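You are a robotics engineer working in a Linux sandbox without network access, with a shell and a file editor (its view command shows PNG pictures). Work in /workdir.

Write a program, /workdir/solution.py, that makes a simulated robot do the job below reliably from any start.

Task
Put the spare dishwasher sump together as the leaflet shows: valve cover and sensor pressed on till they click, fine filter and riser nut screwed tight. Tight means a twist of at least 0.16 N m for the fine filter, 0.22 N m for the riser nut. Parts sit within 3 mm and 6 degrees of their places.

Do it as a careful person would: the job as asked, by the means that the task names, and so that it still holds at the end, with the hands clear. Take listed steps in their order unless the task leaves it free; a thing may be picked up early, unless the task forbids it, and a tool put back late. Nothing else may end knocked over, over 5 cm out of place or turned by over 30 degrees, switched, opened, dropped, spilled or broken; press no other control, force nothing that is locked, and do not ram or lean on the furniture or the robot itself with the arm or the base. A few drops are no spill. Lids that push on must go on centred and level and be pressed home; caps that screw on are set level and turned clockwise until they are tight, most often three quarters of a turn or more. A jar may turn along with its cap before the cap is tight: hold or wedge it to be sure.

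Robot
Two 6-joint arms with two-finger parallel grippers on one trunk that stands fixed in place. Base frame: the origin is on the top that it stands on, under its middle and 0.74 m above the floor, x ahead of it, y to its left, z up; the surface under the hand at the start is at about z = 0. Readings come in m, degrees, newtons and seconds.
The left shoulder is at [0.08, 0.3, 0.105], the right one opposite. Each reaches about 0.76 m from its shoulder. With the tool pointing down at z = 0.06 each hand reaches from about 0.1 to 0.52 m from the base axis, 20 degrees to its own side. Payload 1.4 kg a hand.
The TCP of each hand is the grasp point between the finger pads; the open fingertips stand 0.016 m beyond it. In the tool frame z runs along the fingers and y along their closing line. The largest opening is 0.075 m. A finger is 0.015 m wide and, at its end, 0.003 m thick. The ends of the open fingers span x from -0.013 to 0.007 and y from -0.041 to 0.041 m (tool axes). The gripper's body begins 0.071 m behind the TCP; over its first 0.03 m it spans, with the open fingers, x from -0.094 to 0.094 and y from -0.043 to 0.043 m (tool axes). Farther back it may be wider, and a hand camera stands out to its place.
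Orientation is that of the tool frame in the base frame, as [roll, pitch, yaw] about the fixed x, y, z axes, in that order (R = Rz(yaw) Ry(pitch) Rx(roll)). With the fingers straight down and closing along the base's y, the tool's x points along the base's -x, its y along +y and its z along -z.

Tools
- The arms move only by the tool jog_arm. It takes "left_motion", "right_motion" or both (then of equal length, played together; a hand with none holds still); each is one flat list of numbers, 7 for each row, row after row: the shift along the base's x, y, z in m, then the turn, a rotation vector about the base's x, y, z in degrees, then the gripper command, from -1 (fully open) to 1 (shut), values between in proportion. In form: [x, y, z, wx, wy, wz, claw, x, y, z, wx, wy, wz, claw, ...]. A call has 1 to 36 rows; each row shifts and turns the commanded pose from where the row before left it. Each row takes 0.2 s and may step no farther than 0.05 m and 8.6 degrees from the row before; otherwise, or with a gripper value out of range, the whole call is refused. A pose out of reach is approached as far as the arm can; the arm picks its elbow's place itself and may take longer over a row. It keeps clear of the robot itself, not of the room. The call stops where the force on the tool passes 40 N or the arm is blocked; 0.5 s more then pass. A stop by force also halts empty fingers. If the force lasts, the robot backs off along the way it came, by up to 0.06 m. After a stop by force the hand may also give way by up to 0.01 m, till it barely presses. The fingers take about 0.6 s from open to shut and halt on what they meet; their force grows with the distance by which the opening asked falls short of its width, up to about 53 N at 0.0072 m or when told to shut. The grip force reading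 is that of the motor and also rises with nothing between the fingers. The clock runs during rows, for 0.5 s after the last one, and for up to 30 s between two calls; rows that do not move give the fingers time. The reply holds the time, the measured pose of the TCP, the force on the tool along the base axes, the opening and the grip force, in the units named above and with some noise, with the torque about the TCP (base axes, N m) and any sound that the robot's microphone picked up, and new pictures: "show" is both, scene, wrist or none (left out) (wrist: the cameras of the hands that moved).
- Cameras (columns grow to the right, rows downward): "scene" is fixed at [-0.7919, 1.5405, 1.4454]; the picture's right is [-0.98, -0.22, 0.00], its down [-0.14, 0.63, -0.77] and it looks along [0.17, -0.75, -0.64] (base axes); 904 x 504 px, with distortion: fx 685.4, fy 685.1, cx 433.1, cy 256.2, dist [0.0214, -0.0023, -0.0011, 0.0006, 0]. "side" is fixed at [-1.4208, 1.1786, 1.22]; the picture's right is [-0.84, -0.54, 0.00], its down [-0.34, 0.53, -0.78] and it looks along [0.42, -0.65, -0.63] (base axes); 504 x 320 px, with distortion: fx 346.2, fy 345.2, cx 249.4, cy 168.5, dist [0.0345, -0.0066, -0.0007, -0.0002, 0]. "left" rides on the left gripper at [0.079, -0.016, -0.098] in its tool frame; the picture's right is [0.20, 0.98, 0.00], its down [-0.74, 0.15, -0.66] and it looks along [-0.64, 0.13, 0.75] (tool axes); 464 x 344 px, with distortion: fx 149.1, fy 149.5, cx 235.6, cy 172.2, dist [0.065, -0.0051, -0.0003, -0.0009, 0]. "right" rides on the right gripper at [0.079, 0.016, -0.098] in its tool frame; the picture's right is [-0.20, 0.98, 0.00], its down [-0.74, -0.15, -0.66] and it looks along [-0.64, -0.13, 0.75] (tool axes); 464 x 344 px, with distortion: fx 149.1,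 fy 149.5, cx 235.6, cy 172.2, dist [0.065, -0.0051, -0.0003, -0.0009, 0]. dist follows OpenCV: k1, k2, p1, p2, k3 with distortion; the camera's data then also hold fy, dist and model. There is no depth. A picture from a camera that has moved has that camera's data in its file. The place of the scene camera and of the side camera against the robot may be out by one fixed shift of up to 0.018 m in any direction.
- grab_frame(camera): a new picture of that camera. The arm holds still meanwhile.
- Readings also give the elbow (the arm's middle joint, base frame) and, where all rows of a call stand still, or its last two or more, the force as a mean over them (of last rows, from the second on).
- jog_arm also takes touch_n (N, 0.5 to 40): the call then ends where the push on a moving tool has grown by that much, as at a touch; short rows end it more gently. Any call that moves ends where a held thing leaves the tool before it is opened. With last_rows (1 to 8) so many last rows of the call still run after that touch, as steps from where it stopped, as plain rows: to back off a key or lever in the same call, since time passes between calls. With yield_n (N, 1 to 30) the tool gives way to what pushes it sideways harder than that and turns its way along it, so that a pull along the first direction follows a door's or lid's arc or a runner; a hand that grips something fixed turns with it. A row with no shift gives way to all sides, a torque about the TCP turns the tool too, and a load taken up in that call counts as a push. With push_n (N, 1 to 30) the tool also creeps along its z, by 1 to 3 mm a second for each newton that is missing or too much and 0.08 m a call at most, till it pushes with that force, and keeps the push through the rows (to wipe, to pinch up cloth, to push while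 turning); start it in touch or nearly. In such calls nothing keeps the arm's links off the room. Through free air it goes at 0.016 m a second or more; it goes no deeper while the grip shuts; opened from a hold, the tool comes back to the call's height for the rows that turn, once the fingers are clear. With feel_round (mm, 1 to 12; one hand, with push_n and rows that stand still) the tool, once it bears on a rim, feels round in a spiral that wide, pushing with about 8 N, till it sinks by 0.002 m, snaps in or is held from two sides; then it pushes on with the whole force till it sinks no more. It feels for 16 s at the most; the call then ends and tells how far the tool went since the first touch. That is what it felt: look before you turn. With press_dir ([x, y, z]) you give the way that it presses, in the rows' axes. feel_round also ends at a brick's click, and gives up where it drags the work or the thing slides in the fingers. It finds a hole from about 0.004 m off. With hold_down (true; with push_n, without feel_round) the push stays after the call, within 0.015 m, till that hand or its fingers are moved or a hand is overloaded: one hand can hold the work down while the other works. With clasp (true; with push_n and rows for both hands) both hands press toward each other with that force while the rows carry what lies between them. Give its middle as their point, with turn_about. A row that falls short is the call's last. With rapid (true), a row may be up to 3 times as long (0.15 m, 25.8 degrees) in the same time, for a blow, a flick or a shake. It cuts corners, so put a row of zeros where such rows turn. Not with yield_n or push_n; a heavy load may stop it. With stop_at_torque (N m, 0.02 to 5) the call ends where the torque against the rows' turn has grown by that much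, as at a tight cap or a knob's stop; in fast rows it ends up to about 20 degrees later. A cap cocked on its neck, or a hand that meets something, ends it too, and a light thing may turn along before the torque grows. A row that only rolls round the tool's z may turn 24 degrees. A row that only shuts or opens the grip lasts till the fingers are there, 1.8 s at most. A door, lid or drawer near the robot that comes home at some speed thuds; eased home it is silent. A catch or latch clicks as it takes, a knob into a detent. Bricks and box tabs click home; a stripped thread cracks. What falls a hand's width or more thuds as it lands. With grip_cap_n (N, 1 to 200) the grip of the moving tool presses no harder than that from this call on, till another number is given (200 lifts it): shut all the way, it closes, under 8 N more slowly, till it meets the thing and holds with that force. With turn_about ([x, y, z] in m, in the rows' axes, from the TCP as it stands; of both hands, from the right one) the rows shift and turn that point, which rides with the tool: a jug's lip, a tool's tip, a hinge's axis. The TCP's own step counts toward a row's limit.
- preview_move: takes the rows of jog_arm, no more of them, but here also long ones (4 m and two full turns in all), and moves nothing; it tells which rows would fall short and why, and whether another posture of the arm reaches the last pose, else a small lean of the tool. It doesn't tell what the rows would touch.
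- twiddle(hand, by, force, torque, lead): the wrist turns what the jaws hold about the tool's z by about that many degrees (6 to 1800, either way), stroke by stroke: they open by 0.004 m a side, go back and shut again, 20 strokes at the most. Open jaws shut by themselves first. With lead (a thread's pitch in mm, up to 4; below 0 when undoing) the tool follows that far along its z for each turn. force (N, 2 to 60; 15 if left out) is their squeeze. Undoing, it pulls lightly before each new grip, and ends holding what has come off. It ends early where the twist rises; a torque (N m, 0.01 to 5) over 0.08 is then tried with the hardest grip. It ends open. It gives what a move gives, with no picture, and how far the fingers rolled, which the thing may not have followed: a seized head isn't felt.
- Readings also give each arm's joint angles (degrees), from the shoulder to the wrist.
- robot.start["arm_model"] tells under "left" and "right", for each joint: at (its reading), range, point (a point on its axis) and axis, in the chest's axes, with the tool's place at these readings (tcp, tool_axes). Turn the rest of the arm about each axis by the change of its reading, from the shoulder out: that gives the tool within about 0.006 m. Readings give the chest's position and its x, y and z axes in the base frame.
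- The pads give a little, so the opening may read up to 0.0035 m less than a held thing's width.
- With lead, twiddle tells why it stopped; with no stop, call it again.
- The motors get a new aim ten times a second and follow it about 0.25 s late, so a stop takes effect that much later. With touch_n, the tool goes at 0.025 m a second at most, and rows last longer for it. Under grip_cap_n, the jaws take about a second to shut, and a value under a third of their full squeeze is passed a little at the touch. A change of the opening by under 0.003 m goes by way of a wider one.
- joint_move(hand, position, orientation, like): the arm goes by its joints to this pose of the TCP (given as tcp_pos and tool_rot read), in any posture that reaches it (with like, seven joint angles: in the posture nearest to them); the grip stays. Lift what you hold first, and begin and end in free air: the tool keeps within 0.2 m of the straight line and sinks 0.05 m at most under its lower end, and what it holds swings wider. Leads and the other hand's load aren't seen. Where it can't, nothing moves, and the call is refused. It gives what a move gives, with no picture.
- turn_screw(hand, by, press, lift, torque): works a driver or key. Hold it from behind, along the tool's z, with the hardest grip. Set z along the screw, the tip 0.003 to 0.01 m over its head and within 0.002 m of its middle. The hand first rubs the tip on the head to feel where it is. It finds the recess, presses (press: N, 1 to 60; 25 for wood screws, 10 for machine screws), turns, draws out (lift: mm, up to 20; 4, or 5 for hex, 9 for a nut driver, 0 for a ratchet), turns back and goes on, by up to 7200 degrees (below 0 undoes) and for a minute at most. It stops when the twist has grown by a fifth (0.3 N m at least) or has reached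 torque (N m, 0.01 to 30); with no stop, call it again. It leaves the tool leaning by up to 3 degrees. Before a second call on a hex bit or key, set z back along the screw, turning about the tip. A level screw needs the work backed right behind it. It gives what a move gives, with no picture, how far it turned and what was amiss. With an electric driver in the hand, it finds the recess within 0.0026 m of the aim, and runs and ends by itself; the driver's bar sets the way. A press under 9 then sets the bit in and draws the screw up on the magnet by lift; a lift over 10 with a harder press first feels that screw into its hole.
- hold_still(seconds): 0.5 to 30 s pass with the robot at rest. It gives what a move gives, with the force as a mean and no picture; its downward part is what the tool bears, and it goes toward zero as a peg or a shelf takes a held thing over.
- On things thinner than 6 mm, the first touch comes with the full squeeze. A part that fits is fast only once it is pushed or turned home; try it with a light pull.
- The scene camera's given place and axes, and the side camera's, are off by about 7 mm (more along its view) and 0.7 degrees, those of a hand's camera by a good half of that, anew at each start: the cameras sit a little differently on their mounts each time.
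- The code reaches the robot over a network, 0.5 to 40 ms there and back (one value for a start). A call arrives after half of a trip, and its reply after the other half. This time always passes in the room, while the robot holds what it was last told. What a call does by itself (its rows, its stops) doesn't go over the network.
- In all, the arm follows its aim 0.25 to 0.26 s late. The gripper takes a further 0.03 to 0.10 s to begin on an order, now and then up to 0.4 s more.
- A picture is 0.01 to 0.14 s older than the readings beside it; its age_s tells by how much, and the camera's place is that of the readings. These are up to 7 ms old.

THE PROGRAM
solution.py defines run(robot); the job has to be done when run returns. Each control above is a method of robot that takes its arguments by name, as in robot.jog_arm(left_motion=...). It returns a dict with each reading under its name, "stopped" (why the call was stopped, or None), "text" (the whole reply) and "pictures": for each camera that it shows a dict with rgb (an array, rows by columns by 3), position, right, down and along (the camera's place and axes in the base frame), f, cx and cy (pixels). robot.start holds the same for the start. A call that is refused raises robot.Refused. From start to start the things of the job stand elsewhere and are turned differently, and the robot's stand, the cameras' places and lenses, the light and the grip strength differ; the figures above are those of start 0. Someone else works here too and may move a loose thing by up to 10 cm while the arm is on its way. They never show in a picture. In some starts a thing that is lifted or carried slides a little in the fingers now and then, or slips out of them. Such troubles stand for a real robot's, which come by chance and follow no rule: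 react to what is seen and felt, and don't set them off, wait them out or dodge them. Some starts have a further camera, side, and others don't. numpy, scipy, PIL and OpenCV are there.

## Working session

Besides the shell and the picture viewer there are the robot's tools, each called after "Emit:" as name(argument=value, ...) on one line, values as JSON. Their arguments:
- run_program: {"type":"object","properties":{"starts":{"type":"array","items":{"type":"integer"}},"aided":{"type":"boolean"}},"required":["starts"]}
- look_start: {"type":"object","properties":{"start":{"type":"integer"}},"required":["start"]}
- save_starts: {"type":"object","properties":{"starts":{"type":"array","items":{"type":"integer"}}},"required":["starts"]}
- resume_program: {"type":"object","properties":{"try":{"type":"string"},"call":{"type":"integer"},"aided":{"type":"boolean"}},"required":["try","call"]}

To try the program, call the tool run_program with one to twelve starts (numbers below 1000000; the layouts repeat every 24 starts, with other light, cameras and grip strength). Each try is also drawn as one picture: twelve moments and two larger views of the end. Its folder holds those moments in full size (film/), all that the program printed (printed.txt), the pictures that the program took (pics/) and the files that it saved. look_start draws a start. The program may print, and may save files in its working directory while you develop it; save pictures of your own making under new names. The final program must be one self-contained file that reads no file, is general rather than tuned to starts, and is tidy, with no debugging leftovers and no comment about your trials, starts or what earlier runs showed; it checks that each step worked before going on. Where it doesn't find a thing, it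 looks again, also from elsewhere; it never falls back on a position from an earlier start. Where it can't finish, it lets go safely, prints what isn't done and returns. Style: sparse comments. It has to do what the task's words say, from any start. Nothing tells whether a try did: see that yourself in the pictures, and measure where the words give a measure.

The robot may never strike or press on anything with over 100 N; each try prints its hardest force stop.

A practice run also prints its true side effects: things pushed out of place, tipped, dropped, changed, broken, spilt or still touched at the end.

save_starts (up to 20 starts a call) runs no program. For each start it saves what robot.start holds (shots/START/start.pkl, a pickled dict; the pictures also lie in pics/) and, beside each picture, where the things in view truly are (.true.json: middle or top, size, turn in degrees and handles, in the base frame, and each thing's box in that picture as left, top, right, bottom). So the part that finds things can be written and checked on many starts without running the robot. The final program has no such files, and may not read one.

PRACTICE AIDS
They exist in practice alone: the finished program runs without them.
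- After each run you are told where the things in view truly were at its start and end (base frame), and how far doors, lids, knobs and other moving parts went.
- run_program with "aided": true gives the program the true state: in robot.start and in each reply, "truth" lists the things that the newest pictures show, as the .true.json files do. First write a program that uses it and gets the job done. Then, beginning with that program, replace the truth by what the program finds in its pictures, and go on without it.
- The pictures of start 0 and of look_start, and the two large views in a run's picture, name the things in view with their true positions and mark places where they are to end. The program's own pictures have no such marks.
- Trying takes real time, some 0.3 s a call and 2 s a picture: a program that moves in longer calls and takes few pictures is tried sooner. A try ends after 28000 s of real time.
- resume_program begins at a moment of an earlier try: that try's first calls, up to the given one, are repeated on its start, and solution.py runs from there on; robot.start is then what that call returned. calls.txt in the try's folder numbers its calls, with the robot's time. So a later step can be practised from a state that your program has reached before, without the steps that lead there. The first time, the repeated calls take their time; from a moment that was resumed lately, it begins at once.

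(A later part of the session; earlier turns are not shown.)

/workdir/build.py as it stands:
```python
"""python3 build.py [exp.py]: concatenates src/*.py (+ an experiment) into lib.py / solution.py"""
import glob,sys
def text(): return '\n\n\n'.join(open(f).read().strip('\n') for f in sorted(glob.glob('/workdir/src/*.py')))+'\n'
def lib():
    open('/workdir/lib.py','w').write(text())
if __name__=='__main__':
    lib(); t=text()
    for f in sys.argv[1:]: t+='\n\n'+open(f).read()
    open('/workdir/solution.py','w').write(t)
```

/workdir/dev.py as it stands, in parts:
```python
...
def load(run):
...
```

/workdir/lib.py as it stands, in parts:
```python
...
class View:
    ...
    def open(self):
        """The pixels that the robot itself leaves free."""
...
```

```bash
cd /workdir && cat src/70_job.py; cat exp_common.py exp_run.py
```

```text
PITCH = 0.003
RAISED = np.eye(6)[2]


class Job(Handler):
    """Puts the parts in their places and makes them fast."""

    def peck(self, arm, rim):
        """Dips the held part at this pose on a rim, and round it, till it goes in."""
        hand = rim @ inv(arm.held)
        self.glide(arm, frame(UP * 0.004) @ hand)
        self.settle(arm, frame(UP * 0.004) @ hand)
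        depth = offset(arm.pose, hand)[2] - 0.005
        moves = np.outer([0.4 * depth, 0.75 * depth, depth], RAISED)
        spiral = [0.0003 * np.sqrt(k) * np.array([np.cos(2.4 * k), np.sin(2.4 * k), 0, 0, 0, 0]) for k in range(45)]
        for here, there in zip(spiral, spiral[1:]):
            self.wiggle(arm, moves)
            miss = offset(arm.pose @ arm.held, rim)
            note('peck', 1000 * miss, arm.force)
            deeper = 0.003 * (0.0008 < miss[2] < 0.0028)
            if deeper:
                self.wiggle(arm, [-deeper * RAISED])
                note('more', 1000 * offset(arm.pose @ arm.held, rim), arm.force)
            if offset(arm.pose @ arm.held, rim)[2] > 0.0028:
                return
            aside = 0.7 * (miss + here) * (1 - RAISED) + there - here
            moves = aside + np.outer(deeper + np.array([0.006, 0.01, 0.01, 0.006, 0.003, 0]), RAISED)
        raise Trouble("it does not go in")

    def put_in(self, part, way):
        arm, goal = way.arm, inv(self.sump) @ way.hand @ inv(way.hold)

        def at(height, sump):
            return sump @ frame(UP * (height - goal[2, 3])) @ goal

        self.claim(arm, arm.reach(at(part.entry + 0.008, self.sump) @ inv(arm.held), way.q)[0])
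        views = self.snap(arm)
        self.inspect(arm, part, views)
        sump = self.sump_in(views, part.shape.at(arm.pose @ arm.held))
        for rim in part.rims:
            self.peck(arm, at(rim, sump))
        hand = sump @ goal @ inv(arm.held)
        draw = (sump @ goal)[:3, :3] @ part.draw * [1, 1, 0]
        if not part.clicks:
            self.settle(arm, frame(UP * 0.007 - 0.4 * draw) @ hand)
            self.lower(arm, frame(-UP * 0.001 - 0.4 * draw) @ hand)
            note('in', 1000 * offset(hand, arm.pose), arm.force)
        if draw.any():
            drawn = frame(-UP * 0.0005 + draw) @ hand
            self.glide(arm, drawn)
            note('draw', 1000 * offset(hand, arm.pose), arm.force)
            self.wiggle(arm, [offset(drawn, arm.pose) * [0.7, 0.7, 0, 0, 0, 0]])
        self.release(arm, part)
        self.rise(arm, 0.03)
        self.perch(part, self.snap(arm))

    def press(self, part, force):
        """Presses the part with the fingertips, and tells whether they got down to where its top belongs."""
        ring = part is self.seal
        homes, width = part.spins(self.sump @ part.home), 0.024 if ring else part.width / 3
        tips, rise = hand_pose(UP * (part.shape.height + TIP)), part.pose[2, 3] - homes[0, 2, 3] + 0.008 + 0.005 * ring
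        askew = 20 * ring * np.abs(homes[:, :3, 0] @ part.pose[:3, 2])
        way = min(self.ways(part, homes, tips[None], rise, askew, width), key=lambda way: way.cost)
        arm, above = way.arm, frame(UP * rise) @ way.hand
        if way.cost == np.inf:
            raise Trouble(f"no hand can press the {part.name}")
        arm.opening = width
        self.claim(arm, arm.reach(above, way.q)[0])
        self.settle(arm, above)
        home = self.lower(arm, way.hand) < 0.003
        if force:
            self.jog({arm: arm.still(5)}, push_n=force)
        note('press', 1000 * offset(way.hand, arm.pose), arm.force, self.heard)
        self.glide(arm, frame(UP * 0.025) @ above)
        self.perch(part, self.snap(arm))
        return home

    def arc(self, part):
        """The arm, and the longest clockwise row of postures, that can turn the part in its place."""
        holds = np.array([flat((0, 0, 0), -yaw) for yaw in rad(np.arange(0, 360, 10))]) @ part.holds([0])[0]
        ways, runs = self.ways(part, (self.sump @ part.home)[None], holds), []
        for ring in (ways[:len(holds)], ways[len(holds):]):
            for first in range(len(ring)):
                run = []
                for way in (ring + ring)[first:first + 13]:
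                    if way.cost > 3 or run and np.abs(way.q - run[-1].q).max() > 0.6:
                        break
                    run.append(way)
                runs.append(run)
        return max(runs, key=lambda run: len(run) - sum(way.cost for way in run) / 4)

    def screw(self, part):
        """Turns the part clockwise, stroke by stroke, till a fresh grip meets the torque at once."""
        arc = self.arc(part)
        if len(arc) < 4:
            raise Trouble(f"no hand can turn the {part.name}")
        arm, hands, path = arc[0].arm, np.array([way.hand for way in arc]), np.array([way.q for way in arc])
        level, total, firm = self.lack(part)[2], 0.0, False
        arm.opening = part.width + PLAY
        self.claim(arm, arm.reach(frame(UP * (level + 0.022)) @ hands[0], path[0])[0])
        while total < 6:
            start = frame(UP * (max(level - 0.002, 0) + 0.002)) @ hands
            path = arm.solve(start, path)[0]
            if total == 0 and self.lower(arm, start[0]) > 0.005:
                raise Trouble("the fingers do not get round it")
            self.settle(arm, start[0])
            self.grasp(arm, 60)
            rows = arm.rows(path, 0.2, int(2.5 * len(path)) - 2)
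            rows[:, 2] -= 0.002 / len(rows)
            w = arm.width
            stop = self.jog({arm: rows}, stop_at_torque=part.torque + 0.08) or ""
            turned = wrap(hand_yaw(hands[0]) - hand_yaw(arm.pose)) / (2 * np.pi)
            note('stroke', w, round(360 * turned), 1000 * offset(start[0], arm.pose)[:3], arm.force, 100 * arm.torque, stop[:40], self.heard)
            self.spread(arm, part.width + PLAY)
            level, total = level - PITCH * turned, total + max(turned, 0.1)
            if "torque" in stop and firm and turned < 0.06:
                break
            firm = "torque" in stop
            self.follow(arm, path[int(np.argmin(np.abs(path - arm.q).max(1)))::-1])
        self.rise(arm, 0.03)
        self.perch(part, self.snap(arm))
        return total < 6

    def lack(self, part):
        """How far the part is shifted, raised and tilted from its place."""
        place = inv(self.sump @ part.home) @ part.pose
        return np.r_[place[:3, 3], np.arccos(np.clip(place[2, 2], -1, 1))]

    def seated(self, part):
        x, y, rise, tilt = self.lack(part)
        level = tilt < 33 * part.leeway or isinstance(part.shape, Ball)
        return np.hypot(x, y) < 0.0028 and -0.003 < rise < part.leeway and level

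    def engaged(self, part):
        x, y, rise, tilt = self.lack(part)
        highest = part.entry - part.home[2, 3] - 0.002
        return np.hypot(x, y) < 0.008 and -0.004 < rise < highest and tilt < (0.13 if part.torque else 0.6)

    def fasten(self, part):
        """Makes the part fast in its place, and tells whether it now sits as it should."""
        if part.torque:
            return self.screw(part) and self.seated(part)
        if part.clicks:
            for force in (12, 17, 24):
                self.press(part, force)
                if "snap" in self.heard or not self.engaged(part):
                    break
        elif part is self.seal:
            return any(self.engaged(part) and self.press(part, 0) and self.seated(part) for _ in range(3))
        return self.seated(part)

    def advance(self, part):
        """Takes the next step with the part, and tells whether it is fitted."""
        if self.seated(part) or self.engaged(part):
            if self.fasten(part):
                return True
            if part.torque:
                raise Trouble("it does not screw home")
        plan, self.heard = None if self.covered(part) else self.plan(part), ""
        if plan is None:
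            self.extract(part)
        elif self.pick(part, plan[0]):
            _, put, final = plan
            self.inspect(put.arm, part, self.snap(put.arm))
            (self.put_in if final else self.set_down)(part, put)
        return False

    def let_go(self, part):
        """Empties both hands and lifts them; tells where the part was last."""
        point = self.sump[:3, 3] if part.pose is None else part.middle
        for arm in self.arms:
            if arm.held is not None:
                self.jog({arm: arm.still(4)})
                point = arm.pose[:3, 3]
                if arm.width > 0.002:
                    self.lay_aside(arm, part)
                    return None
                arm.held = arm.load = None
            if arm.opening == 0:
                self.spread(arm, arm.width + 0.009)
        return point

    def recover(self, part):
        point = self.let_go(part)
        self.find_sump()
        if point is not None:
            self.find(part, point)

    def install(self, part):
        troubles, astray = 0, part.pose is None
        for _ in range(20):
            try:
                if astray:
                    self.recover(part)
                astray, part.done = False, self.advance(part)
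            except Trouble as trouble:
                print(f"{part.name}: {trouble}")
                note('TROUBLE', part.name, trouble)
                troubles, astray = troubles + 1, True
            if part.done:
                return
            if troubles > 5:
                break
        self.let_go(part)
        raise Trouble(f"the {part.name} could not be fitted")


def run(robot):
    job = Job(robot)
    try:
        job.survey()
        for part in job.parts:
            job.install(part)
    except (Trouble, robot.Refused) as trouble:
        print(f"Stopped: {trouble}")
    for arm in job.arms:
        try:
            job.park(arm)
        except (Trouble, robot.Refused) as trouble:
            print(f"The {arm.side} arm is not parked: {trouble}")
    left = [part.name for part in job.parts if not part.done]
    print("Not done: " + ", ".join(left) if left else "The sump is assembled.")
import pickle,io,os,traceback,time
np.set_printoptions(precision=1,suppress=True,linewidth=170)
SPY=[None]
def note(*a):
    s=SPY[0]; line=' '.join([str(s.base+len(s.log)-1)]+[('%.4g'%x if isinstance(x,float) else str(x)) for x in a]); s.notes.append(line)
class Spy:
    """records every call and reply"""
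    def __init__(s,robot): s._r=robot; s.start=robot.start; s.Refused=robot.Refused; s.log=[robot.start]; s.calls=[None]; s.notes=[]; s.base=0; SPY[0]=s
    def __getattr__(s,name):
        def call(**k):
            r=getattr(s._r,name)(**k); s.log.append(r); s.calls.append((name,k)); [note('STOP',l) for l in r['text'].split('\n') if 'leant' in l]; return r
        return call
    def save(s):
        pickle.dump(s.log,open('log.pkl','wb')); pickle.dump(s.calls,open('calls.pkl','wb')); open('base.txt','w').write(str(s.base)); open('notes.txt','w').write('\n'.join(s.notes)+'\n')
def keep(S):
    d=dict(S.__dict__); d['views']=[]; d['reply']=None; n=SPY[0].base+len(SPY[0].log)-1
    d['arms']=[a.__dict__ for a in S.arms]; d['parts']=[{k:v for k,v in p.__dict__.items() if k in ('pose','done')} for p in S.parts]; d.pop('plate'); d.pop('seal')
    for k in ('walls','cloths'): d[k]=[h.__dict__ for h in d[k]]
    d['trays']=list(S.trays.values()); d.pop('furniture'); d.pop('robot'); d.pop('survey',0); d.pop('install',0)
    pickle.dump(d,open('state_%d.pkl'%n,'wb')); note('KEEP')
def back(cls,robot,path):
    d=pickle.load(open(path,'rb')); S=cls.__new__(cls); S.__dict__.update(d); S.robot=robot
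    def make(c,x): o=c.__new__(c); o.__dict__.update(x); return o
    S.arms=[make(Arm,{'stance':np.eye(3),**x}) for x in d['arms']]; S.parts=parts(); S.plate=S.parts[4]; S.seal=S.parts[0]
    for p,x in zip(S.parts,d['parts']): p.__dict__.update(x)
    S.walls,S.cloths=[[make(Heap,x) for x in d[k]] for k in ('walls','cloths')]; S.trays={t:T for (p,t),T in zip(TRAYS,d['trays'])}
    S.furniture=[drum(45,(0,900))]+[Solid((20,100),(-105,105),(0,8)).at(frame(a.foot*[0,1,0])) for a in S.arms]
    if robot is not None:
        robot.base=int(path.split('_')[-1][:-4]); S.reply=robot.start
        for a in S.arms: a.note(robot.start)
    return S
def sound(S): return S.reply.get('heard')

def tru(S,name):
    for t in S.reply.get('truth',[]):
        if t['name']==name: return {k:t[k] for k in t if k in ('centre','top','tilt','turn','size')}
def extra(S): return [l for l in S.reply['text'].split('\n') if not l.startswith(('left_','right_','t:','chest','truth'))][:6]
def slid(S,arm,part,pose):
    for t in S.reply.get('truth',[]):
        if t['name']==part.name: return (1000*(np.array(t['centre'])-carry(pose,UP*part.shape.height/2))).round(1),t['tilt']
_run,_advance,_recover,_Job=run,Job.advance,Job.recover,Job
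def _adv(S,part):
    keep(S); return _advance(S,part)
def _rec(S,part):
    keep(S); return _recover(S,part)
Job.advance,Job.recover=_adv,_rec
RESUME=None
def run(robot):
    global Job
    robot=Spy(robot); t0=time.time()
    try:
        if robot.start['t']>1:
            def miss(f):
                q=[a['q'] for a in pickle.load(open(f,'rb'))['arms']]; return sum(abs(rad(np.array(robot.start[s+'_joint angles'])[Linkage.JOINTS])-x).sum() for s,x in zip(('left','right'),q))
            S=back(_Job,robot,min(RESUME,key=miss)); S.survey=lambda: None; inst=S.install; S.install=lambda p: p.done or inst(p); Job=lambda r: S
        _run(robot)
    except Exception: print(traceback.format_exc())
    finally: note('END',round(time.time()-t0),round(time.process_time())); robot.save()
```

```bash
cd /workdir && cat off.py | head -120; for f in t22.py t30.py t38.py t39.py t33.py t36.py ed.py sm.sh n.sh; do echo "--- $f"; cat $f; done
```

```text
import build; build.lib()
from lib import *
import lib as _lib; _lib.note=_lib.tru=_lib.slid=lambda *a: None
import pickle,sys,time,glob,json,os
np.set_printoptions(precision=4,suppress=True,linewidth=170)
def loadlog(run,upto=999):
    L=pickle.load(open(f'runs/{run}/log.pkl','rb')); arms=[Linkage(L[0],h) for h in ('left','right')]; V=[]
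    for i,r in enumerate(L[:upto+1]):
        for a in arms:
            if a.side in r.get('pictures',{}): V.append(View(a,arms,r)); V[-1].i=i
    return L,arms,V
def report(arms,V):
    for a in arms:
        t=a.errors; print(a.side[0],'dq',deg(t[:6]).round(1),'base',(1000*t[6:9]).round(1),deg(t[9:12]).round(2),'sag',deg(t[12:15]).round(2),'mount',(1000*t[15:18]).round(1),deg(t[18:]).round(2))
    d=np.array([v.slop for v in V]); print('  slop',(1000*d[:,:3].std(0)).round(2),deg(d[:,3:].std(0)).round(3))
def crop(v,P,half,px=480,gamma=0.75,img=None):
    P=np.array(P,float); d=P-v.eye; L=norm(d); z=d/L; x=np.cross(z,UP)
    if norm(x)<0.15: x=-v.pose[:3,0]; x=x-z*(x@z)
    x/=norm(x); y=np.cross(z,x); s=(np.arange(px)-px/2+0.5)/px*2*half
    uv=v.project(P+s[None,:,None]*x+s[:,None,None]*y)
    im=sample(v.colours if img is None else img,uv,cv2.INTER_CUBIC,cv2.BORDER_CONSTANT).clip(0,255)
    eye=v.eye.copy()
    f=lambda Q: (lambda w:(np.stack([w@x,w@y],-1)/(w@z)[...,None]*L/(2*half)*px+px/2-0.5))(np.asarray(Q)-eye)
    return np.ascontiguousarray((255*(im[...,::-1]/255.)**gamma).astype(np.uint8)),f
def dots(im,uv,col=(0,0,255),r=1.2):
    for q in np.reshape(uv,(-1,2)):
        if np.abs(q).max()<5000: cv2.circle(im,tuple((q*16).astype(int)),int(r*16),col,-1,cv2.LINE_AA,4)
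def label(im,t): cv2.putText(im,str(t),(2,13),0,0.45,(0,0,255),1); return im
def tile(ims,cols,out='v/a.png'):
    ims=list(ims)
    while len(ims)%cols: ims.append(np.zeros_like(ims[0]))
    cv2.imwrite(out,np.vstack([np.hstack(ims[i:i+cols]) for i in range(0,len(ims),cols)]))
def truth(L,upto=None):
    D={}
    for r in L[:upto]:
        for t in r.get('truth',[]): D[t['name']]=t
    return D
def cal(run):
    f=f'runs/{run}/cal.pkl'; L,arms,V=loadlog(run)
    if not os.path.exists(f):
        calibrate(arms,V[:20],True)
        for v in V: v.update()
        calibrate(arms,V[:40],False); pickle.dump(([a.errors for a in arms],[v.slop for v in V]),open(f,'wb'))
    E,S=pickle.load(open(f,'rb'))
    for a,e in zip(arms,E): a.errors=e
    for v,s in zip(V,S): v.slop=s; v.update()
    return L,arms,V
def scene(run):
    L,arms,V=cal(run)
    class R: start=L[0]
    S=Scene(R)
    for a,b in zip(S.arms,arms): a.errors=b.errors; a.note(L[-1])
    S.views=V; return L,S
def stored(n):
    S=pickle.load(open(f'runs/008_start{n}/scene.pkl','rb')); S.__class__=Handler; P=parts()
    for a,b in zip(P,S.parts): a.pose=b.pose
    S.parts=P; S.plate=P[4]; return S
def film(run,calls,point,half=0.04,px=260,cols=6,state=None):
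    """crops of the hand pictures of these calls round a point (sump frame mm, or 'tcp')"""
    L=pickle.load(open(f'runs/{run}/log.pkl','rb')); st=state or sorted(glob.glob(f'runs/{run}/state_*.pkl'))[0]; d=pickle.load(open(st,'rb')); arms=[]
    for x in d['arms']: a=Arm.__new__(Arm); a.__dict__.update(x); arms.append(a)
    base=int(open(f'runs/{run}/base.txt').read()) if os.path.exists(f'runs/{run}/base.txt') else 0; ims=[]; V=[]
    for i,r in enumerate(L):
        if i+base in calls:
            for a in arms:
                if a.side in r.get('pictures',{}):
                    v=View(a,arms,r); v.i=i+base; V.append(v); P=carry(v.hand,[0,0,0.01]) if point=='tcp' else carry(d['sump'],np.array(point)/1000); ims.append(label(crop(v,P,half,px)[0],i+base))
    if ims: tile(ims,min(cols,len(ims)))
    return L,V,d
def state(run,n):
    d=pickle.load(open(f'runs/{run}/state_{n}.pkl','rb')); arms=[]
    for x in d['arms']: a=Arm.__new__(Arm); a.__dict__.update(x); arms.append(a)
    return d,arms
def views(run,arms,calls):
    L=pickle.load(open(f'runs/{run}/log.pkl','rb')); base=int(open(f'runs/{run}/base.txt').read()); V=[]
    for i in calls:
        for a in arms:
            if a.side in L[i-base].get('pictures',{}): V.append(View(a,arms,L[i-base])); V[-1].i=i; V[-1].truth={t['name']:t for t in L[i-base].get('truth',[])}
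    return V
def overlay(v,items,P,half=0.03,px=500):
    im,f=crop(v,P,half,px)
    for (shape,pose,*scr),col in zip(items,[(0,255,0),(255,0,0),(0,255,255),(255,0,255)]*3):
        dots(im,f(visible_edges(shape,pose,v,scr[0] if scr else ())[1][:,:3]),col)
    return label(im,v.i)
def handler(path,cls=None):
    import types
    g=dict(vars(_lib)); exec(open('exp_common.py').read(),g); return g['back'](cls or Handler,None,path)
class Replay:
    """answers with the logged replies"""
    class Refused(Exception): pass
    def __init__(s,run): s.L=pickle.load(open(f'runs/{run}/log.pkl','rb')); s.start=s.L[0]; s.i=0
    def jog_arm(s,**k): s.i+=1; return s.L[s.i]
def plan_view(S,extra=(),out='v/a.png',z=0.01,lo=(-0.15,-0.75),hi=(0.7,0.75),step=0.0012,views=None):
    grid=lattice(lo,hi,step,z); im=top_view(views or S.views,grid)[0].clip(0,255).astype(np.uint8)[...,::-1].copy()
    for sol,col in ((S.walls,(255,0,255)),(S.cloths,(0,255,255)),(S.things()+S.furniture,(0,255,0))):
        m=np.zeros(grid.shape[:2],bool)
        for h in (0.002,0.013,0.03): m|=gap(sol,grid*[1,1,0]+UP*h)<0
        im[m&~morphed(m,-1)]=col
    for P,r in extra:
        for p,rr in zip(P,r): cv2.circle(im,(int((p[1]-lo[1])/step),int((p[0]-lo[0])/step)),max(1,int(rr/step)),(255,255,0),1)
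    im=np.ascontiguousarray(im[::-1,::-1]); cv2.imwrite(out,im); return im
SURVEYS=['008_start24','026_start25','008_start26','024_start27','025_start28','024_start29','008_start30','025_start31','025_start32','025_start33','025_start34','026_start35','026_start36','026_start37','008_start38','026_start39','026_start40','008_start41']+['026_start%d'%n for n in range(42,48)]
def surv(run,cls=None):
    """the scene of a run's survey, calibrated, with sump roughly known; S.truth"""
    f=f'runs/{run}/surv.pkl'
    if not os.path.exists(f):
        L=pickle.load(open(f'runs/{run}/log.pkl','rb')); st=sorted(int(s.split('_')[-1][:-4]) for s in glob.glob(f'runs/{run}/state_*.pkl'))
        L=L[:st[0]+1] if st and not run.startswith('008') else L
        class R: start=L[0]
        S=Scene(R); S.views=[View(a,S.arms,r) for r in L for a in S.arms if a.side in r.get('pictures',{})]
        c=f'runs/{run}/cal.pkl'
        if not os.path.exists(c):
            calibrate(S.arms,S.views[:20],True); [v.update() for v in S.views]; calibrate(S.arms,S.views,False); pickle.dump(([a.errors for a in S.arms],[v.slop for v in S.views]),open(c,'wb'))
        E,sl=pickle.load(open(c,'rb'))
        for a,e in zip(S.arms,E): a.errors=e
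        for v,s in zip(S.views,sl): v.slop=s; v.update()
        sump=fit(SUMP,search(SUMP,S.views[:20]),S.views[4:20],ON_TABLE).pose
        pickle.dump((L,E,sl,sump),open(f,'wb'))
    L,E,sl,sump=pickle.load(open(f,'rb'))
    class R: start=L[0]
--- t22.py
from off import *
np.set_printoptions(precision=0)
runs=[SURVEYS[int(a)] for a in sys.argv[1:]] or SURVEYS
for run in runs:
    S=surv(run); t0=time.time(); S.chart(S.views); out=[]
    shift=np.array(S.truth['spare sump unit']['centre'])-carry(S.sump,[0.0155,0,0.041])
    for p in S.parts:
        t=S.truth.get(p.name); n=p.name.split()[1][:4]
        if t and norm(np.array(t['centre'])-S.first[p.name]['centre'])>0.005: n+='(moved)'
        if p.pose is None: out.append(n+':NONE'); continue
        if t is None: out.append(n+':?'); continue
        d=1000*(np.array(t['centre'])-p.middle-shift*[1,1,0]); bad=norm(d[:2])>9 or abs(d[2])>2.5 or abs(t.get('tilt',0)-p.tilt)>10 and n[:4]!='ball'
        if bad or 'moved' in n or t.get('tilt',0)>20 and n[:4]!='ball': out.append(f"{n}:{'BAD' if bad else ''}{d} tilt {p.tilt:.0f}/{t.get('tilt')}")
    print(int(run[-2:])%24,run,len(S.views),'%.0fs'%(time.time()-t0),'trays',[T is not None for T in S.trays.values()].count(True),*out,flush=True)
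    pickle.dump(([p.pose for p in S.parts],S.sump,list(S.trays.values()),[h.__dict__ for h in S.walls+S.cloths]),open(f'runs/{run}/chart.pkl','wb'))
--- t30.py
from off import *
import lib; np.set_printoptions(precision=0)
class Done(Exception): pass
def pick(s,part,way,slide=np.zeros(3)): s.got=(way,slide); raise Done
Job.pick=pick
for n in map(int,sys.argv[1:]):
    S=charted(n); out=[]
    for p in S.parts:
        if p.pose is None: out.append(p.name.split()[1][:4]+':none'); continue
        t0=time.time(); cov=S.covered(p); plan=None if cov else S.plan(p); nm=p.name.split()[1][:4]
        if plan is None:
            try: S.extract(p)
            except Done: w,sl=S.got; out.append(f"{nm}:{'COV' if cov else 'EXTR'}({w.arm.side[0]} c{w.cost:.1f} o{1000*w.opening:.0f} yaw{deg(hand_yaw(w.hand)):.0f} p{deg(np.arcsin(w.hand[2,0])):.0f} {1000*sl[:2]} {time.time()-t0:.0f}s)")
            except Trouble as e: out.append(f'{nm}:IMPOSSIBLE')
        else: out.append(f"{nm}:{plan[0].arm.side[0]}{'' if plan[2] else '+'}{price(plan):.1f}")
        p.pose,p.done=S.sump@p.home,True
    print(n,*out,flush=True)
--- t38.py
from off import *
import lib; np.set_printoptions(precision=1); lib.note=print
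run='027_start50'; S=handler(f'runs/{run}/state_69.pkl',Job); V=views(run,S.arms,range(75,83)); p=S.seal
t0=time.time(); S.spot(p,V); print(1000*p.middle,p.tilt,time.time()-t0)
tile([overlay(v,[(p.shape,p.pose,S.screens(p.middle,p))],p.middle,0.04,300) for v in V],3)
print(S.plan(p))
class Done(Exception): pass
def pick(s,part,way,slide=np.zeros(3)): print(way.cost,way.arm.side,1000*carry(way.hand,UP*TIP),way.opening)
Job.pick=pick; S.extract(p)
--- t39.py
from off import *
np.set_printoptions(precision=0)
import re
allok=[]
for r in sorted(glob.glob('runs/02[4578]_*/log.pkl')):
    run=r.split('/')[1]; sts=glob.glob(f'runs/{run}/state_*.pkl')
    if not sts: continue
    L=pickle.load(open(r,'rb')); arms=state(run,sts[0].split('_')[-1][:-4])[1]; last=None
    for i,x in enumerate(L[1:],1):
        ev=[l for l in x['text'].split('\n') if "meet the robot" in l or "near the robot" in l]
        for k,a in enumerate(arms):
            q=rad(np.array(x[a.side+'_joint angles'])[a.JOINTS]); row=[]; e=[l for l in ev if a.side+' hand' in l]
            if i>1 and not e and x[a.side+'_joint angles']==L[i-1][a.side+'_joint angles']: continue
            for E in (a.errors,0*a.errors):
                b=copy(a); b.errors=E; m,rr=b.body(q,x[a.side+'_grip_width'])
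                row+=[(drum(55,(0,150)).at(frame(a.foot)).gap(m[10:])-rr[10:]).min(),(norm(m[10:25,None]-m[:5],axis=-1).min(-1)-rr[10:25]-0.04).min(),(norm(m[2:10,:2],axis=1)-0.048-0.045).min()]
            row=1000*np.array(row)
            if e:
                key=(r,a.side,tuple(np.round(row/8)))
                if key!=last and not (run=='028_start68' and 160<i<236 or i>280 and run=='028_start68'): print(run,i,a.side[0],row,re.sub(r'.*would meet the ','',e[0])[:60])
                last=key
            elif not (run=='028_start68' and i>144 or run=='028_start74' and i>199): allok.append(row)
A=np.array(allok); print(np.sort(A,0)[[0,3,10,30,100]])
--- t33.py
from off import *
# t33.py run "calls" half : crops round the TCP
run=sys.argv[1]; calls=eval(sys.argv[2]); half=float(sys.argv[3]) if len(sys.argv)>3 else 0.04
film(run,calls,eval(sys.argv[4]) if len(sys.argv)>4 else 'tcp',half,300,4)
--- t36.py
from off import *
np.set_printoptions(precision=1)
run=sys.argv[1]; a0,a1=map(int,sys.argv[2:4])
L=pickle.load(open(f'runs/{run}/log.pkl','rb')); C=pickle.load(open(f'runs/{run}/calls.pkl','rb')); base=int(open(f'runs/{run}/base.txt').read())
st=sorted(int(s.split('_')[-1][:-4]) for s in glob.glob(f'runs/{run}/state_*.pkl'))[0]; d,arms=state(run,st)
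for i in range(a0-base,a1-base+1):
    k=C[i][1]; side=[x for x in k if 'motion' in x][0].split('_')[0]; a=arms[side=='right']; T=a.true(a.angles(L[i])); rows=np.reshape(k[side+'_motion'],(-1,7))
    t=[(1000*np.array(t['centre']),t['tilt']) for t in L[i].get('truth',[]) if len(sys.argv)>4 and sys.argv[4] in t['name']]
    print(i+base,side[0],len(rows),'cmd',1000*rows[:,:3].sum(0),'tip',1000*carry(T,[0,0,TIP]),'y%.0f p%.0f'%(deg(hand_yaw(T)),deg(np.arcsin(T[2,0]))),'w',L[i][side+'_grip_width'],'F',np.array(L[i][side+'_contact_force']),{x:y for x,y in k.items() if 'motion' not in x},(L[i]['stopped'] or '')[30:75],L[i].get('heard') or '',*t)
--- ed.py
def sub(f,*pairs):
    f='/workdir/src/'+f if '/' not in f else f; s=open(f).read()
    for a,b in zip(pairs[::2],pairs[1::2]):
        assert s.count(a)==1,(f,a,s.count(a)); s=s.replace(a,b)
    open(f,'w').write(s)
--- sm.sh
#!/bin/bash
# sm.sh [prefix] : events of all runs with this prefix (default: last)
p=${1:-$(ls runs | tail -1 | cut -c1-3)}
for r in runs/${p}_*; do echo "== $r"; grep -a "TROUBLE\|STOP\|END\|find" $r/notes.txt | sed 's/  */ /g; s/np.float64//g; s/array//g' | cut -c1-${W:-170}; done
--- n.sh
#!/bin/bash
# n.sh [run] : notes of a run (default: last)
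r=${1:-$(ls runs | tail -1)}; sed "s/'size': \[[^]]*\], //; s/'centre': //; s/np.float64//g; s/  */ /g" runs/$r/notes.txt | cut -c1-${W:-220}
```

```bash
cd /workdir && cat src/30_calibrate.py; python3 - <<'E'
import pickle
L=pickle.load(open('runs/028_start68/log.pkl','rb'))
seen=set()
for i,r in enumerate(L):
    for l in r['text'].split('\n'):
        if 'reach' in l or 'would meet' in l or 'blocked' in l:
            k=l[:60]
            if k not in seen: seen.add(k); print(i,r['stopped'],'|',l)
print([k for k in L[5].keys()])
E
```

```text
def grain(view, grid, step):
    """The bench top's wood grain as this view shows it from above, and where it shows."""
    uv = view.project(grid)
    seen = sample(view.wood, uv, cv2.INTER_NEAREST, cv2.BORDER_CONSTANT) & (view.pixel_size(grid) < 0.0045)
    seen = seen.astype(np.float32)
    shade = sample(view.light, uv, cv2.INTER_CUBIC) * seen
    fine, coarse = (blur(shade, s / step) / (blur(seen, s / step) + 1e-4) for s in (0.0012, 0.005))
    return (fine - coarse) * seen, seen


def best_shift(patch, window):
    """Where the patch lies in the window, from its middle, and how firmly in each direction."""
    score = cv2.matchTemplate(window, patch, cv2.TM_CCOEFF_NORMED)
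    at = np.array(np.unravel_index(score.argmax(), score.shape))
    if score.max() < 0.6 or at.min() == 0 or at.max() == len(score) - 1:
        return None
    n = score[at[0] - 1:at[0] + 2, at[1] - 1:at[1] + 2]
    mixed = (n[0, 2] + n[2, 0] - n[2, 2] - n[0, 0]) / 4
    curve = np.array([[2 * n[1, 1] - n[2, 1] - n[0, 1], mixed], [mixed, 2 * n[1, 1] - n[1, 2] - n[1, 0]]])
    firm, ways = np.linalg.eigh(curve)
    if firm[0] < 1e-4:
        return None
    rest = np.linalg.solve(curve, [n[2, 1] - n[0, 1], n[1, 2] - n[1, 0]]) / 2
    if np.abs(rest).max() > 1.2:
        return None
    return at - len(score) // 2 + rest, (ways * np.sqrt(firm / max(1 - n[1, 1], 0.05))).T


def match_grain(views, step, half, reach):
    grid = lattice(*BENCH, step)
    h, r = int(half / step), int(np.ceil(reach / step))
    maps, whole = [], []
    for view in views:
        texture, seen = grain(view, grid, step)
        maps.append(np.pad(texture, h + r))
        whole.append(cv2.blur(seen, (2 * h + 1, 2 * h + 1))[::h, ::h] > 0.93)
    matches = []
    for i, view in enumerate(views):
        others = sorted(set(range(len(views))) - {i}, key=lambda j: -(whole[i] & whole[j]).sum())
        for j in others[:4] + others[4:30:3]:
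            cells = np.argwhere(whole[i] & whole[j]) * h
            for a, b in cells[::len(cells) // 40 + 1]:
                found = best_shift(maps[i][a + r:a + r + 2 * h + 1, b + r:b + r + 2 * h + 1],
                                   maps[j][a:a + 2 * (h + r) + 1, b:b + 2 * (h + r) + 1])
                if found:
                    there = grid[a, b] + np.r_[found[0] * step, 0]
                    matches.append(((i, j), (view.local(grid[a, b]), views[j].local(there)), found[1] / step))
    if len(matches) < 100:
        raise Trouble("the bench top shows too little to calibrate the arms")
    return [np.array(column) for column in zip(*matches)]


def adjust(arms, views, pairs, rays, firmness):
    """Fits the arms' errors so that all views agree on where the grain lies."""
    n, size = len(views), len(Linkage.SPREAD)
    spread = np.concatenate([Linkage.SPREAD] * len(arms) + [np.repeat([0.0004, 0.0012], 3)] * n)
    rows = np.broadcast_to(np.arange(2 * len(pairs)).reshape(-1, 1, 2, 1), (len(pairs), 2, 2, 6))
    columns = np.broadcast_to(pairs[..., None, None] * 6 + np.arange(6), rows.shape)
    heights = np.array([view.eye[2] for view in views])[pairs].mean(1)
    for tolerance in np.maximum(0.3, 18 * 0.5 ** np.arange(11)):
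        poses = np.array([view.pose for view in views])[pairs]
        ways, eyes = np.einsum("nkij,nkj->nki", poses[..., :3, :3], rays), poses[..., :3, 3]
        sight = -ways * eyes[..., 2:] / ways[..., 2:]
        # measured against the cameras' height, or shrinking the world would fit best
        firm = firmness * (heights / eyes[..., 2].mean(1))[:, None, None]
        miss = np.einsum("nij,nj->ni", firm, -np.diff(eyes + sight, axis=1)[:, 0, :2])
        onto = firm[:, None] @ (np.eye(3)[:2] - (ways[..., :2] / ways[..., 2:])[..., None] * UP)
        J = np.concatenate([onto, -onto @ skew(sight)], -1) * np.array([1, -1])[:, None, None]
        J[..., 2] -= (miss / eyes[..., 2].sum(1, keepdims=True))[:, None]
        weight = 0.6 / np.sqrt(tolerance ** 2 + (miss ** 2).sum(1))
        J = csr_matrix(((J * weight[:, None, None, None]).ravel(), (rows.ravel(), columns.ravel())),
                       (2 * len(pairs), 6 * n))
        effect = np.c_[np.zeros((6 * n, size * len(arms))), np.eye(6 * n)]
        for k, view in enumerate(views):
            first = size * arms.index(view.arm)
            effect[6 * k:6 * k + 6, first:first + size] = view.arm.sensitivity(view.q)
        state = np.concatenate([arm.errors for arm in arms] + [view.slop for view in views])
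        state -= np.linalg.solve(effect.T @ (J.T @ J).toarray() @ effect + np.diag(spread ** -2),
                                 effect.T @ (J.T @ (miss * weight[:, None]).ravel()) + state / spread ** 2)
        for k, arm in enumerate(arms):
            arm.errors = state[size * k:size * (k + 1)]
        for view, slop in zip(views, state[size * len(arms):].reshape(n, 6)):
            view.slop = slop
            view.update()
    return np.median(norm(miss, axis=1))


def calibrate(arms, views, rough):
    for stage in ((0.002, 0.024, 0.04), (0.0015, 0.018, 0.008), (0.0012, 0.016, 0.004))[0 if rough else 1:]:
        miss = adjust(arms, views, *match_grain(views, *stage))
    return miss
145 None | left hand out of reach, approached as far as the arm can: row 11 (row 11: the arm would meet the robot's body; short by 0.005 m and 0.0 degrees)
199 None | right hand out of reach, approached as far as the arm can: row 20 (row 20: the arm would meet the other arm; short by 0.016 m and 3.0 degrees)
['stopped', 'text', 't', 'left_tcp_pos', 'left_tool_rot', 'left_contact_force', 'left_wrist_torque', 'left_grip_width', 'left_grip_force', 'left_joint angles', 'left_elbow', 'right_tcp_pos', 'right_tool_rot', 'right_contact_force', 'right_wrist_torque', 'right_grip_width', 'right_grip_force', 'right_joint angles', 'right_elbow', "left joints allow a turn about the tool's z of", "right joints allow a turn about the tool's z of", 'chest position', 'chest axes', 'truth', 'pictures']
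```

```bash
cd /workdir && sed -n 120,160p off.py; python3 t39.py; python3 - <<'E'
import pickle,glob,re,collections
C=collections.Counter()
for f in sorted(glob.glob('runs/02[2-8]_*/log.pkl')):
    L=pickle.load(open(f,'rb'))
    for i,r in enumerate(L[1:]):
        for l in r['text'].split('\n'):
            if not l.startswith(('left_','right_','t:','chest','truth','left joints','right joints')):
                C[re.sub(r'-?[\d.]+','#',l)[:230]]+=1
for k,v in C.most_common(45): print(v,k)
E
```

```text
    class R: start=L[0]
    S=(cls or Job)(R); S.views=[]
    for a,e in zip(S.arms,E): a.errors=e; a.note(L[-1])
    for i,r in enumerate(L):
        for a in S.arms:
            if a.side in r.get('pictures',{}): S.views.append(View(a,S.arms,r)); S.views[-1].i=i
    for v,s in zip(S.views,sl): v.slop=s; v.update()
    S.sump=sump; S.truth=truth(L); S.first={}
    for r in L[::-1]:
        for t in r.get('truth',[]): S.first[t['name']]=t
    return S
def charted(n,cls=None):
    run=SURVEYS[n]; S=surv(run,cls); P,S.sump,T,H=pickle.load(open(f'runs/{run}/chart.pkl','rb'))
    for p,x in zip(S.parts,P): p.pose=x
    S.trays={t:x for (p,t),x in zip(TRAYS,T)}
    def make(x): o=Heap.__new__(Heap); o.__dict__.update(x); return o
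    S.walls,S.cloths=[make(H[0])],[make(h) for h in H[1:]]; S.shift=(np.array(S.truth['spare sump unit']['centre'])-carry(S.sump,[0.0155,0,0.041]))*[1,1,0]
    S.where=lambda p: np.array(S.truth[p.name]['centre'])-S.shift
    return S
028_start68 145 l [ -1.  -3. 131.   1.  -2. 133.] robot's body; short by 0.005 m and 0.0 degrees)
028_start68 156 l [ -1.   4. 131.   1.   5. 132.] robot's body; short by 0.009 m and 0.0 degrees)
028_start68 157 l [ -2.   2. 131.   1.   2. 132.] robot's body; short by 0.005 m and 0.0 degrees)
028_start68 237 l [ -0.   5. 128.   2.   6. 130.] robot's body; short by 0.003 m and 1.0 degrees)
028_start68 268 l [ -2.   1. 130.  -0.   2. 131.] robot's body; short by 0.004 m and 0.0 degrees)
028_start74 207 l [317. 186.  27. 332. 191.  11.] robot's body; short by 0.006 m and 0.0 degrees)
028_start74 246 r [ 40.  28. 240.  43.  24. 244.] stopped in row 13 (right hand): the arm was blocked (arm nea
028_start74 280 l [317. 182.  24. 331. 186.   8.] robot's body; short by 0.005 m and 0.0 degrees)
028_start74 287 l [315. 187.  26. 330. 192.  10.] robot's body; short by 0.007 m and 0.0 degrees)
028_start74 305 r [ 26.  41.  99.  22.  38. 106.] stopped in row 26 (right hand): the arm was blocked (arm nea
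[[15. -8.  6. 16.  1.  3.]
 [16. -3.  8. 17.  1.  4.]
 [17.  1. 11. 18.  2.  5.]
 [20.  8. 16. 19.  4. 11.]
 [26. 20. 18. 30. 18. 16.]]
425 head pan, tilt: [#, #]
91 left hand out of reach, approached as far as the arm can: row # (row #: the arm would meet the robot's body; short by # m and # degrees)
64 stops so far: #
36 stopped in row # (left hand): the torque grew by the amount asked; the commanded pose is now the measured one
27 stopped in row # (left hand): the force on the tool changed by as much as was asked; the commanded pose now lies on the row's line, as far along as the tool got
27 heard: snap
25 stopped in row # (right hand): the force on the tool changed by as much as was asked; the commanded pose now lies on the row's line, as far along as the tool got
19 right hand out of reach, approached as far as the arm can: row # (row #: the arm would meet the other arm; short by # m and # degrees)
16 the right forearm leant on something, up to # N
6 left hand out of reach, approached as far as the arm can: row # (row #: the arm would meet the other arm; short by # m and # degrees)
6 stopped in row # (right hand): the torque grew by the amount asked; the commanded pose is now the measured one
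2 heard: pop
2 right hand out of reach, approached as far as the arm can: row # (row #: the arm can't take that pose from this posture; short by # m and # degrees)
2 right hand out of reach, approached as far as the arm can: row # (row #: joint # at its end (# is at the shoulder); short by # m and # degrees)
2 stopped in row # (right hand): the arm was blocked (arm near the robot's body); the commanded pose is now the measured one
1 stopped in row # (right hand): the arm was blocked; the commanded pose is now the measured one
1 heard: thud
1 stopped in row # (left hand): the held thing left the tool; the commanded pose is now the measured one
```

```bash
cd /workdir && grep -a "leant" runs/02[2-8]_*/notes.txt | cut -c1-200 | head -20; python3 t36.py 028_start74 243 247; python3 t36.py 028_start74 303 306; python3 - <<'E'
import pickle
L=pickle.load(open('runs/028_start74/log.pkl','rb'))
for i in (246,305): print([l for l in L[i]['text'].split('\n') if not l.startswith(('left_','truth'))])
E
```

```text
243 l 5 cmd [-50.6  -0.   -0.9] tip [  94.8 -133.7  106.6] y-20 p-1 w 0.0494 F [ 0.1 -1.1  0.2] {}  
244 l 1 cmd [0. 0. 0.] tip [  94.8 -133.8  106.5] y-19 p-1 w 0.0494 F [0.3 0.9 0.1] {'show': 'wrist'}  
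245 l 21 cmd [128.4 557.5  78. ] tip [214.5 387.8 187.8] y29 p-23 w 0.0494 F [-0.1  0.8  1.7] {}  
246 r 13 cmd [-143.2  -55.3 -127.4] tip [  51.2 -437.6   63.5] y-1 p44 w 0.0494 F [-0.5 -0.1 -0.3] {} : the arm was blocked (arm near the robot's b 
247 r 13 cmd [141.6  53.6 112.5] tip [ 211.  -390.1  183.5] y-30 p-22 w 0.0494 F [-1.5  0.   0.3] {}  
303 l 1 cmd [0. 0. 0.] tip [  95.  -133.3  105.6] y-20 p-2 w 0.0494 F [ 0.8 -0.8  0.4] {'show': 'wrist'}  
304 l 21 cmd [128.1 557.   78.9] tip [209.3 385.1 187. ] y29 p-23 w 0.0494 F [-0.1 -0.8  1. ] {}  
305 r 26 cmd [-143.1  -48.5 -131. ] tip [  53.4 -439.3   75.3] y175 p-2 w 0.049 F [-0.6 -0.6 -0.3] {} : the arm was blocked (arm near the robot's b 
306 r 26 cmd [140.8  50.2 103.5] tip [ 211.5 -388.2  185. ] y-30 p-23 w 0.049 F [-1.   0.9 -1.5] {}  
['t: 457.6', 'right_tcp_pos: [0.0775, -0.4309, 0.0855]', 'right_tool_rot: [177.4, -46.6, 179.8]', 'right_contact_force: [-0.5, -0.1, -0.3]', 'right_wrist_torque: [-0.01, 0.01, 0.02]', 'right_grip_width: 0.0494', 'right_grip_force: 0.2', 'right_joint angles: [-39.5, 8.5, 0.0, 129.8, 82.5, 115.1, -28.7]', 'right_elbow: [0.105, -0.337, 0.3659]', "right joints allow a turn about the tool's z of: [120.0, -60.0]", 'chest position: [-0.0001, -0.0, 0.1052]', 'chest axes: [[1.0, 0.0, 0.0], [0.0, 1.0, 0.0], [0.0, 0.0, 1.0]]', 'stops so far: 1', "stopped in row 13 (right hand): the arm was blocked (arm near the robot's body); the commanded pose is now the measured one"]
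['t: 630.3', 'right_tcp_pos: [0.0783, -0.4275, 0.0945]', 'right_tool_rot: [-177.7, 2.4, -5.0]', 'right_contact_force: [-0.6, -0.6, -0.3]', 'right_wrist_torque: [-0.04, 0.04, 0.01]', 'right_grip_width: 0.049', 'right_grip_force: 0.2', 'right_joint angles: [-98.3, -31.3, 0.0, 133.8, 79.7, 92.6, 86.8]', 'right_elbow: [0.0769, -0.1841, 0.3311]', "right joints allow a turn about the tool's z of: [20.0, -230.0]", 'chest position: [-0.0001, -0.0, 0.1052]', 'chest axes: [[1.0, 0.0, 0.0], [0.0, 1.0, 0.0], [0.0, 0.0, 1.0]]', 'stops so far: 2', "stopped in row 26 (right hand): the arm was blocked (arm near the robot's body); the commanded pose is now the measured one"]
```

```bash
cd /workdir && python3 t36.py 028_start74 205 215; python3 t36.py 028_start68 143 162;  python3 - <<'E'
import pickle
L=pickle.load(open('runs/028_start68/log.pkl','rb'))
for i in range(143,163): print(i,[l[40:] for l in L[i]['text'].split('\n') if 'reach' in l])
L=pickle.load(open('runs/028_start74/log.pkl','rb'))
for i in range(205,216): print(i,[l[40:] for l in L[i]['text'].split('\n') if 'reach' in l])
E
```

```text
205 l 1 cmd [-0.3  1.   2.3] tip [  95.5 -132.8   15. ] y7 p0 w 0.0494 F [ 0.6 -1.  -0.4] {}  
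206 l 1 cmd [-0.6 -0.5  2. ] tip [  95.2 -132.5   15.6] y7 p0 w 0.0494 F [ 1.3 -1.6  0.1] {}  
207 l 2 cmd [ -0.4  -1.2 -12.6] tip [  95.2 -132.5   15.6] y7 p0 w 0.0494 F [-0.3 -1.2 -0.2] {'touch_n': 7}  
208 l 2 cmd [ -0.4  -1.2 -12.6] tip [  95.2 -132.5   15.7] y7 p0 w 0.0494 F [-0.8 -0.7 -0.3] {}  
209 l 2 cmd [ -0.4  -1.2 -12.7] tip [  95.2 -132.5   15.7] y7 p0 w 0.0494 F [ 0.2 -0.7 -0.5] {}  
210 l 2 cmd [ -0.4  -1.2 -12.7] tip [  95.2 -132.5   15.7] y7 p0 w 0.0494 F [-1.2 -1.4 -0.2] {}  
211 l 2 cmd [ -0.4  -1.2 -12.7] tip [  95.2 -132.5   15.7] y7 p0 w 0.0494 F [-1.1 -0.8 -0.4] {}  
212 l 14 cmd [193.9 298.3 103.4] tip [271.  150.  127.5] y80 p-0 w 0.0494 F [-0.6  0.7 -0.4] {}  
213 l 1 cmd [0. 0. 0.] tip [271.7 150.7 127.4] y80 p-0 w 0.0494 F [ 0.2 -0.1  0. ] {'show': 'wrist'}  
214 l 29 cmd [-31.4 -54.6  -4.9] tip [246.3 107.  124.1] y-120 p-0 w 0.0494 F [-0.2  1.5 -1.3] {}  
215 l 1 cmd [0. 0. 0.] tip [246.3 107.2 124.1] y-120 p-0 w 0.0494 F [-0.3  0.3  0. ] {'show': 'wrist'}  
143 l 11 cmd [-48.3  10.7   1.3] tip [140.1  77.9 108.5] y-80 p-0 w 0.0237 F [0.3 0.  0.3] {}  
144 l 1 cmd [0. 0. 0.] tip [140.3  78.  108.6] y-80 p-0 w 0.0237 F [-0.3 -0.8  0.3] {'show': 'wrist'}  
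145 l 12 cmd [-16.4  27.8 -70.6] tip [129.3  99.5  56.6] y-62 p-38 w 0.0276 F [ 0.7 -0.2  0.9] {}  
146 l 1 cmd [0. 0. 0.] tip [129.1  99.9  56. ] y-62 p-37 w 0.0276 F [ 0.7  0.3 -0.2] {'show': 'wrist'}  
147 l 6 cmd [  0.1   1.4 -36.1] tip [128.6 100.3  52.3] y-62 p-37 w 0.0276 F [ 0.1 -0.4  0.7] {}  
148 l 5 cmd [  0.6   1.1 -32.4] tip [128.7 100.3  52.3] y-62 p-37 w 0.0276 F [0.9 0.4 0.6] {}  
149 l 5 cmd [  0.5   1.  -32.4] tip [128.7 100.3  52.3] y-62 p-37 w 0.0276 F [-0.6  0.4 -0.3] {}  
150 l 5 cmd [  0.5   1.  -32.4] tip [128.7 100.2  51.3] y-62 p-37 w 0.0276 F [0.  0.1 0.7] {}  
151 l 5 cmd [  0.5   1.2 -31.4] tip [128.7 100.2  51.3] y-62 p-37 w 0.0276 F [0.  0.2 0.1] {}  
152 l 6 cmd [  0.3   1.1 -45.5] tip [128.7 100.2  51.3] y-62 p-37 w 0.0276 F [-0.2 -1.   0.7] {'touch_n': 7}  
153 l 6 cmd [  0.3   1.1 -45.5] tip [129.2  99.3  46.1] y-62 p-37 w 0.0276 F [0.1 0.1 1.1] {}  
154 l 6 cmd [ -0.1   2.  -40.3] tip [129.2  99.4  46.1] y-62 p-37 w 0.0276 F [ 0.2 -0.5  0.8] {}  
155 l 6 cmd [ -0.1   1.9 -40.3] tip [129.2  99.4  46.1] y-62 p-37 w 0.0276 F [ 0.5 -0.4  0.5] {}  
156 l 6 cmd [ -0.1   1.9 -40.3] tip [129.  101.2  24.2] y-61 p-37 w 0.0276 F [-0.9  0.6  1.7] {}  
157 l 23 cmd [171.1  57.8  96.6] tip [129.  101.7  28.8] y-62 p-37 w 0.0276 F [-0.7 -0.2 -0.4] {}  
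158 l 1 cmd [0. 0. 0.] tip [129.  101.6  28.8] y-62 p-37 w 0.0276 F [ 0.4  0.3 -0.7] {'show': 'wrist'}  
159 l 18 cmd [136.   20.3  95.6] tip [129.  101.6  28.8] y-62 p-37 w 0.0276 F [-0.4 -0.4  0.4] {}  
160 l 1 cmd [0. 0. 0.] tip [129.  101.6  28.8] y-62 p-37 w 0.0276 F [0.6 0.6 0.4] {'show': 'wrist'}  
161 l 18 cmd [ 77.4 287.2 153.8] tip [129.  101.7  28.9] y-61 p-37 w 0.0276 F [-0.2 -0.3 -0.9] {}  
162 r 15 cmd [145.3 216.8 -76. ] tip [ 358.1 -172.   110.9] y59 p-0 w 0.0235 F [-1.3 -0.9 -0.5] {}  
143 []
144 []
145 ["r as the arm can: row 11 (row 11: the arm would meet the robot's body; short by 0.005 m and 0.0 degrees)"]
146 []
147 ["r as the arm can: row 2 (row 2: the arm would meet the robot's body; short by 0.005 m and 0.0 degrees)"]
148 ["r as the arm can: row 1 (row 1: the arm would meet the robot's body; short by 0.003 m and 0.0 degrees)"]
149 ["r as the arm can: row 1 (row 1: the arm would meet the robot's body; short by 0.004 m and 0.0 degrees)"]
150 ["r as the arm can: row 2 (row 2: the arm would meet the robot's body; short by 0.007 m and 0.0 degrees)"]
151 ["r as the arm can: row 2 (row 2: the arm would meet the robot's body; short by 0.007 m and 0.0 degrees)"]
152 ["r as the arm can: row 1 (row 1: the arm would meet the robot's body; short by 0.003 m and 0.0 degrees)"]
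153 ["r as the arm can: row 2 (row 2: the arm would meet the robot's body; short by 0.006 m and 0.0 degrees)"]
154 ["r as the arm can: row 2 (row 2: the arm would meet the robot's body; short by 0.007 m and 0.0 degrees)"]
155 ["r as the arm can: row 1 (row 1: the arm would meet the robot's body; short by 0.004 m and 0.0 degrees)"]
156 ["r as the arm can: row 4 (row 4: the arm would meet the robot's body; short by 0.009 m and 0.0 degrees)"]
157 ["r as the arm can: row 1 (row 1: the arm would meet the robot's body; short by 0.005 m and 0.0 degrees)"]
158 []
159 ["r as the arm can: row 1 (row 1: the arm would meet the robot's body; short by 0.012 m and 0.0 degrees)"]
160 []
161 ["r as the arm can: row 1 (row 1: the arm would meet the robot's body; short by 0.011 m and 0.0 degrees)"]
162 []
205 []
206 []
207 ["r as the arm can: row 1 (row 1: the arm would meet the robot's body; short by 0.006 m and 0.0 degrees)"]
208 ["r as the arm can: row 1 (row 1: the arm would meet the robot's body; short by 0.008 m and 0.0 degrees)"]
209 ["r as the arm can: row 1 (row 1: the arm would meet the robot's body; short by 0.006 m and 0.0 degrees)"]
210 ["r as the arm can: row 1 (row 1: the arm would meet the robot's body; short by 0.006 m and 0.0 degrees)"]
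211 ["r as the arm can: row 1 (row 1: the arm would meet the robot's body; short by 0.007 m and 0.0 degrees)"]
212 []
213 []
214 []
215 []
```

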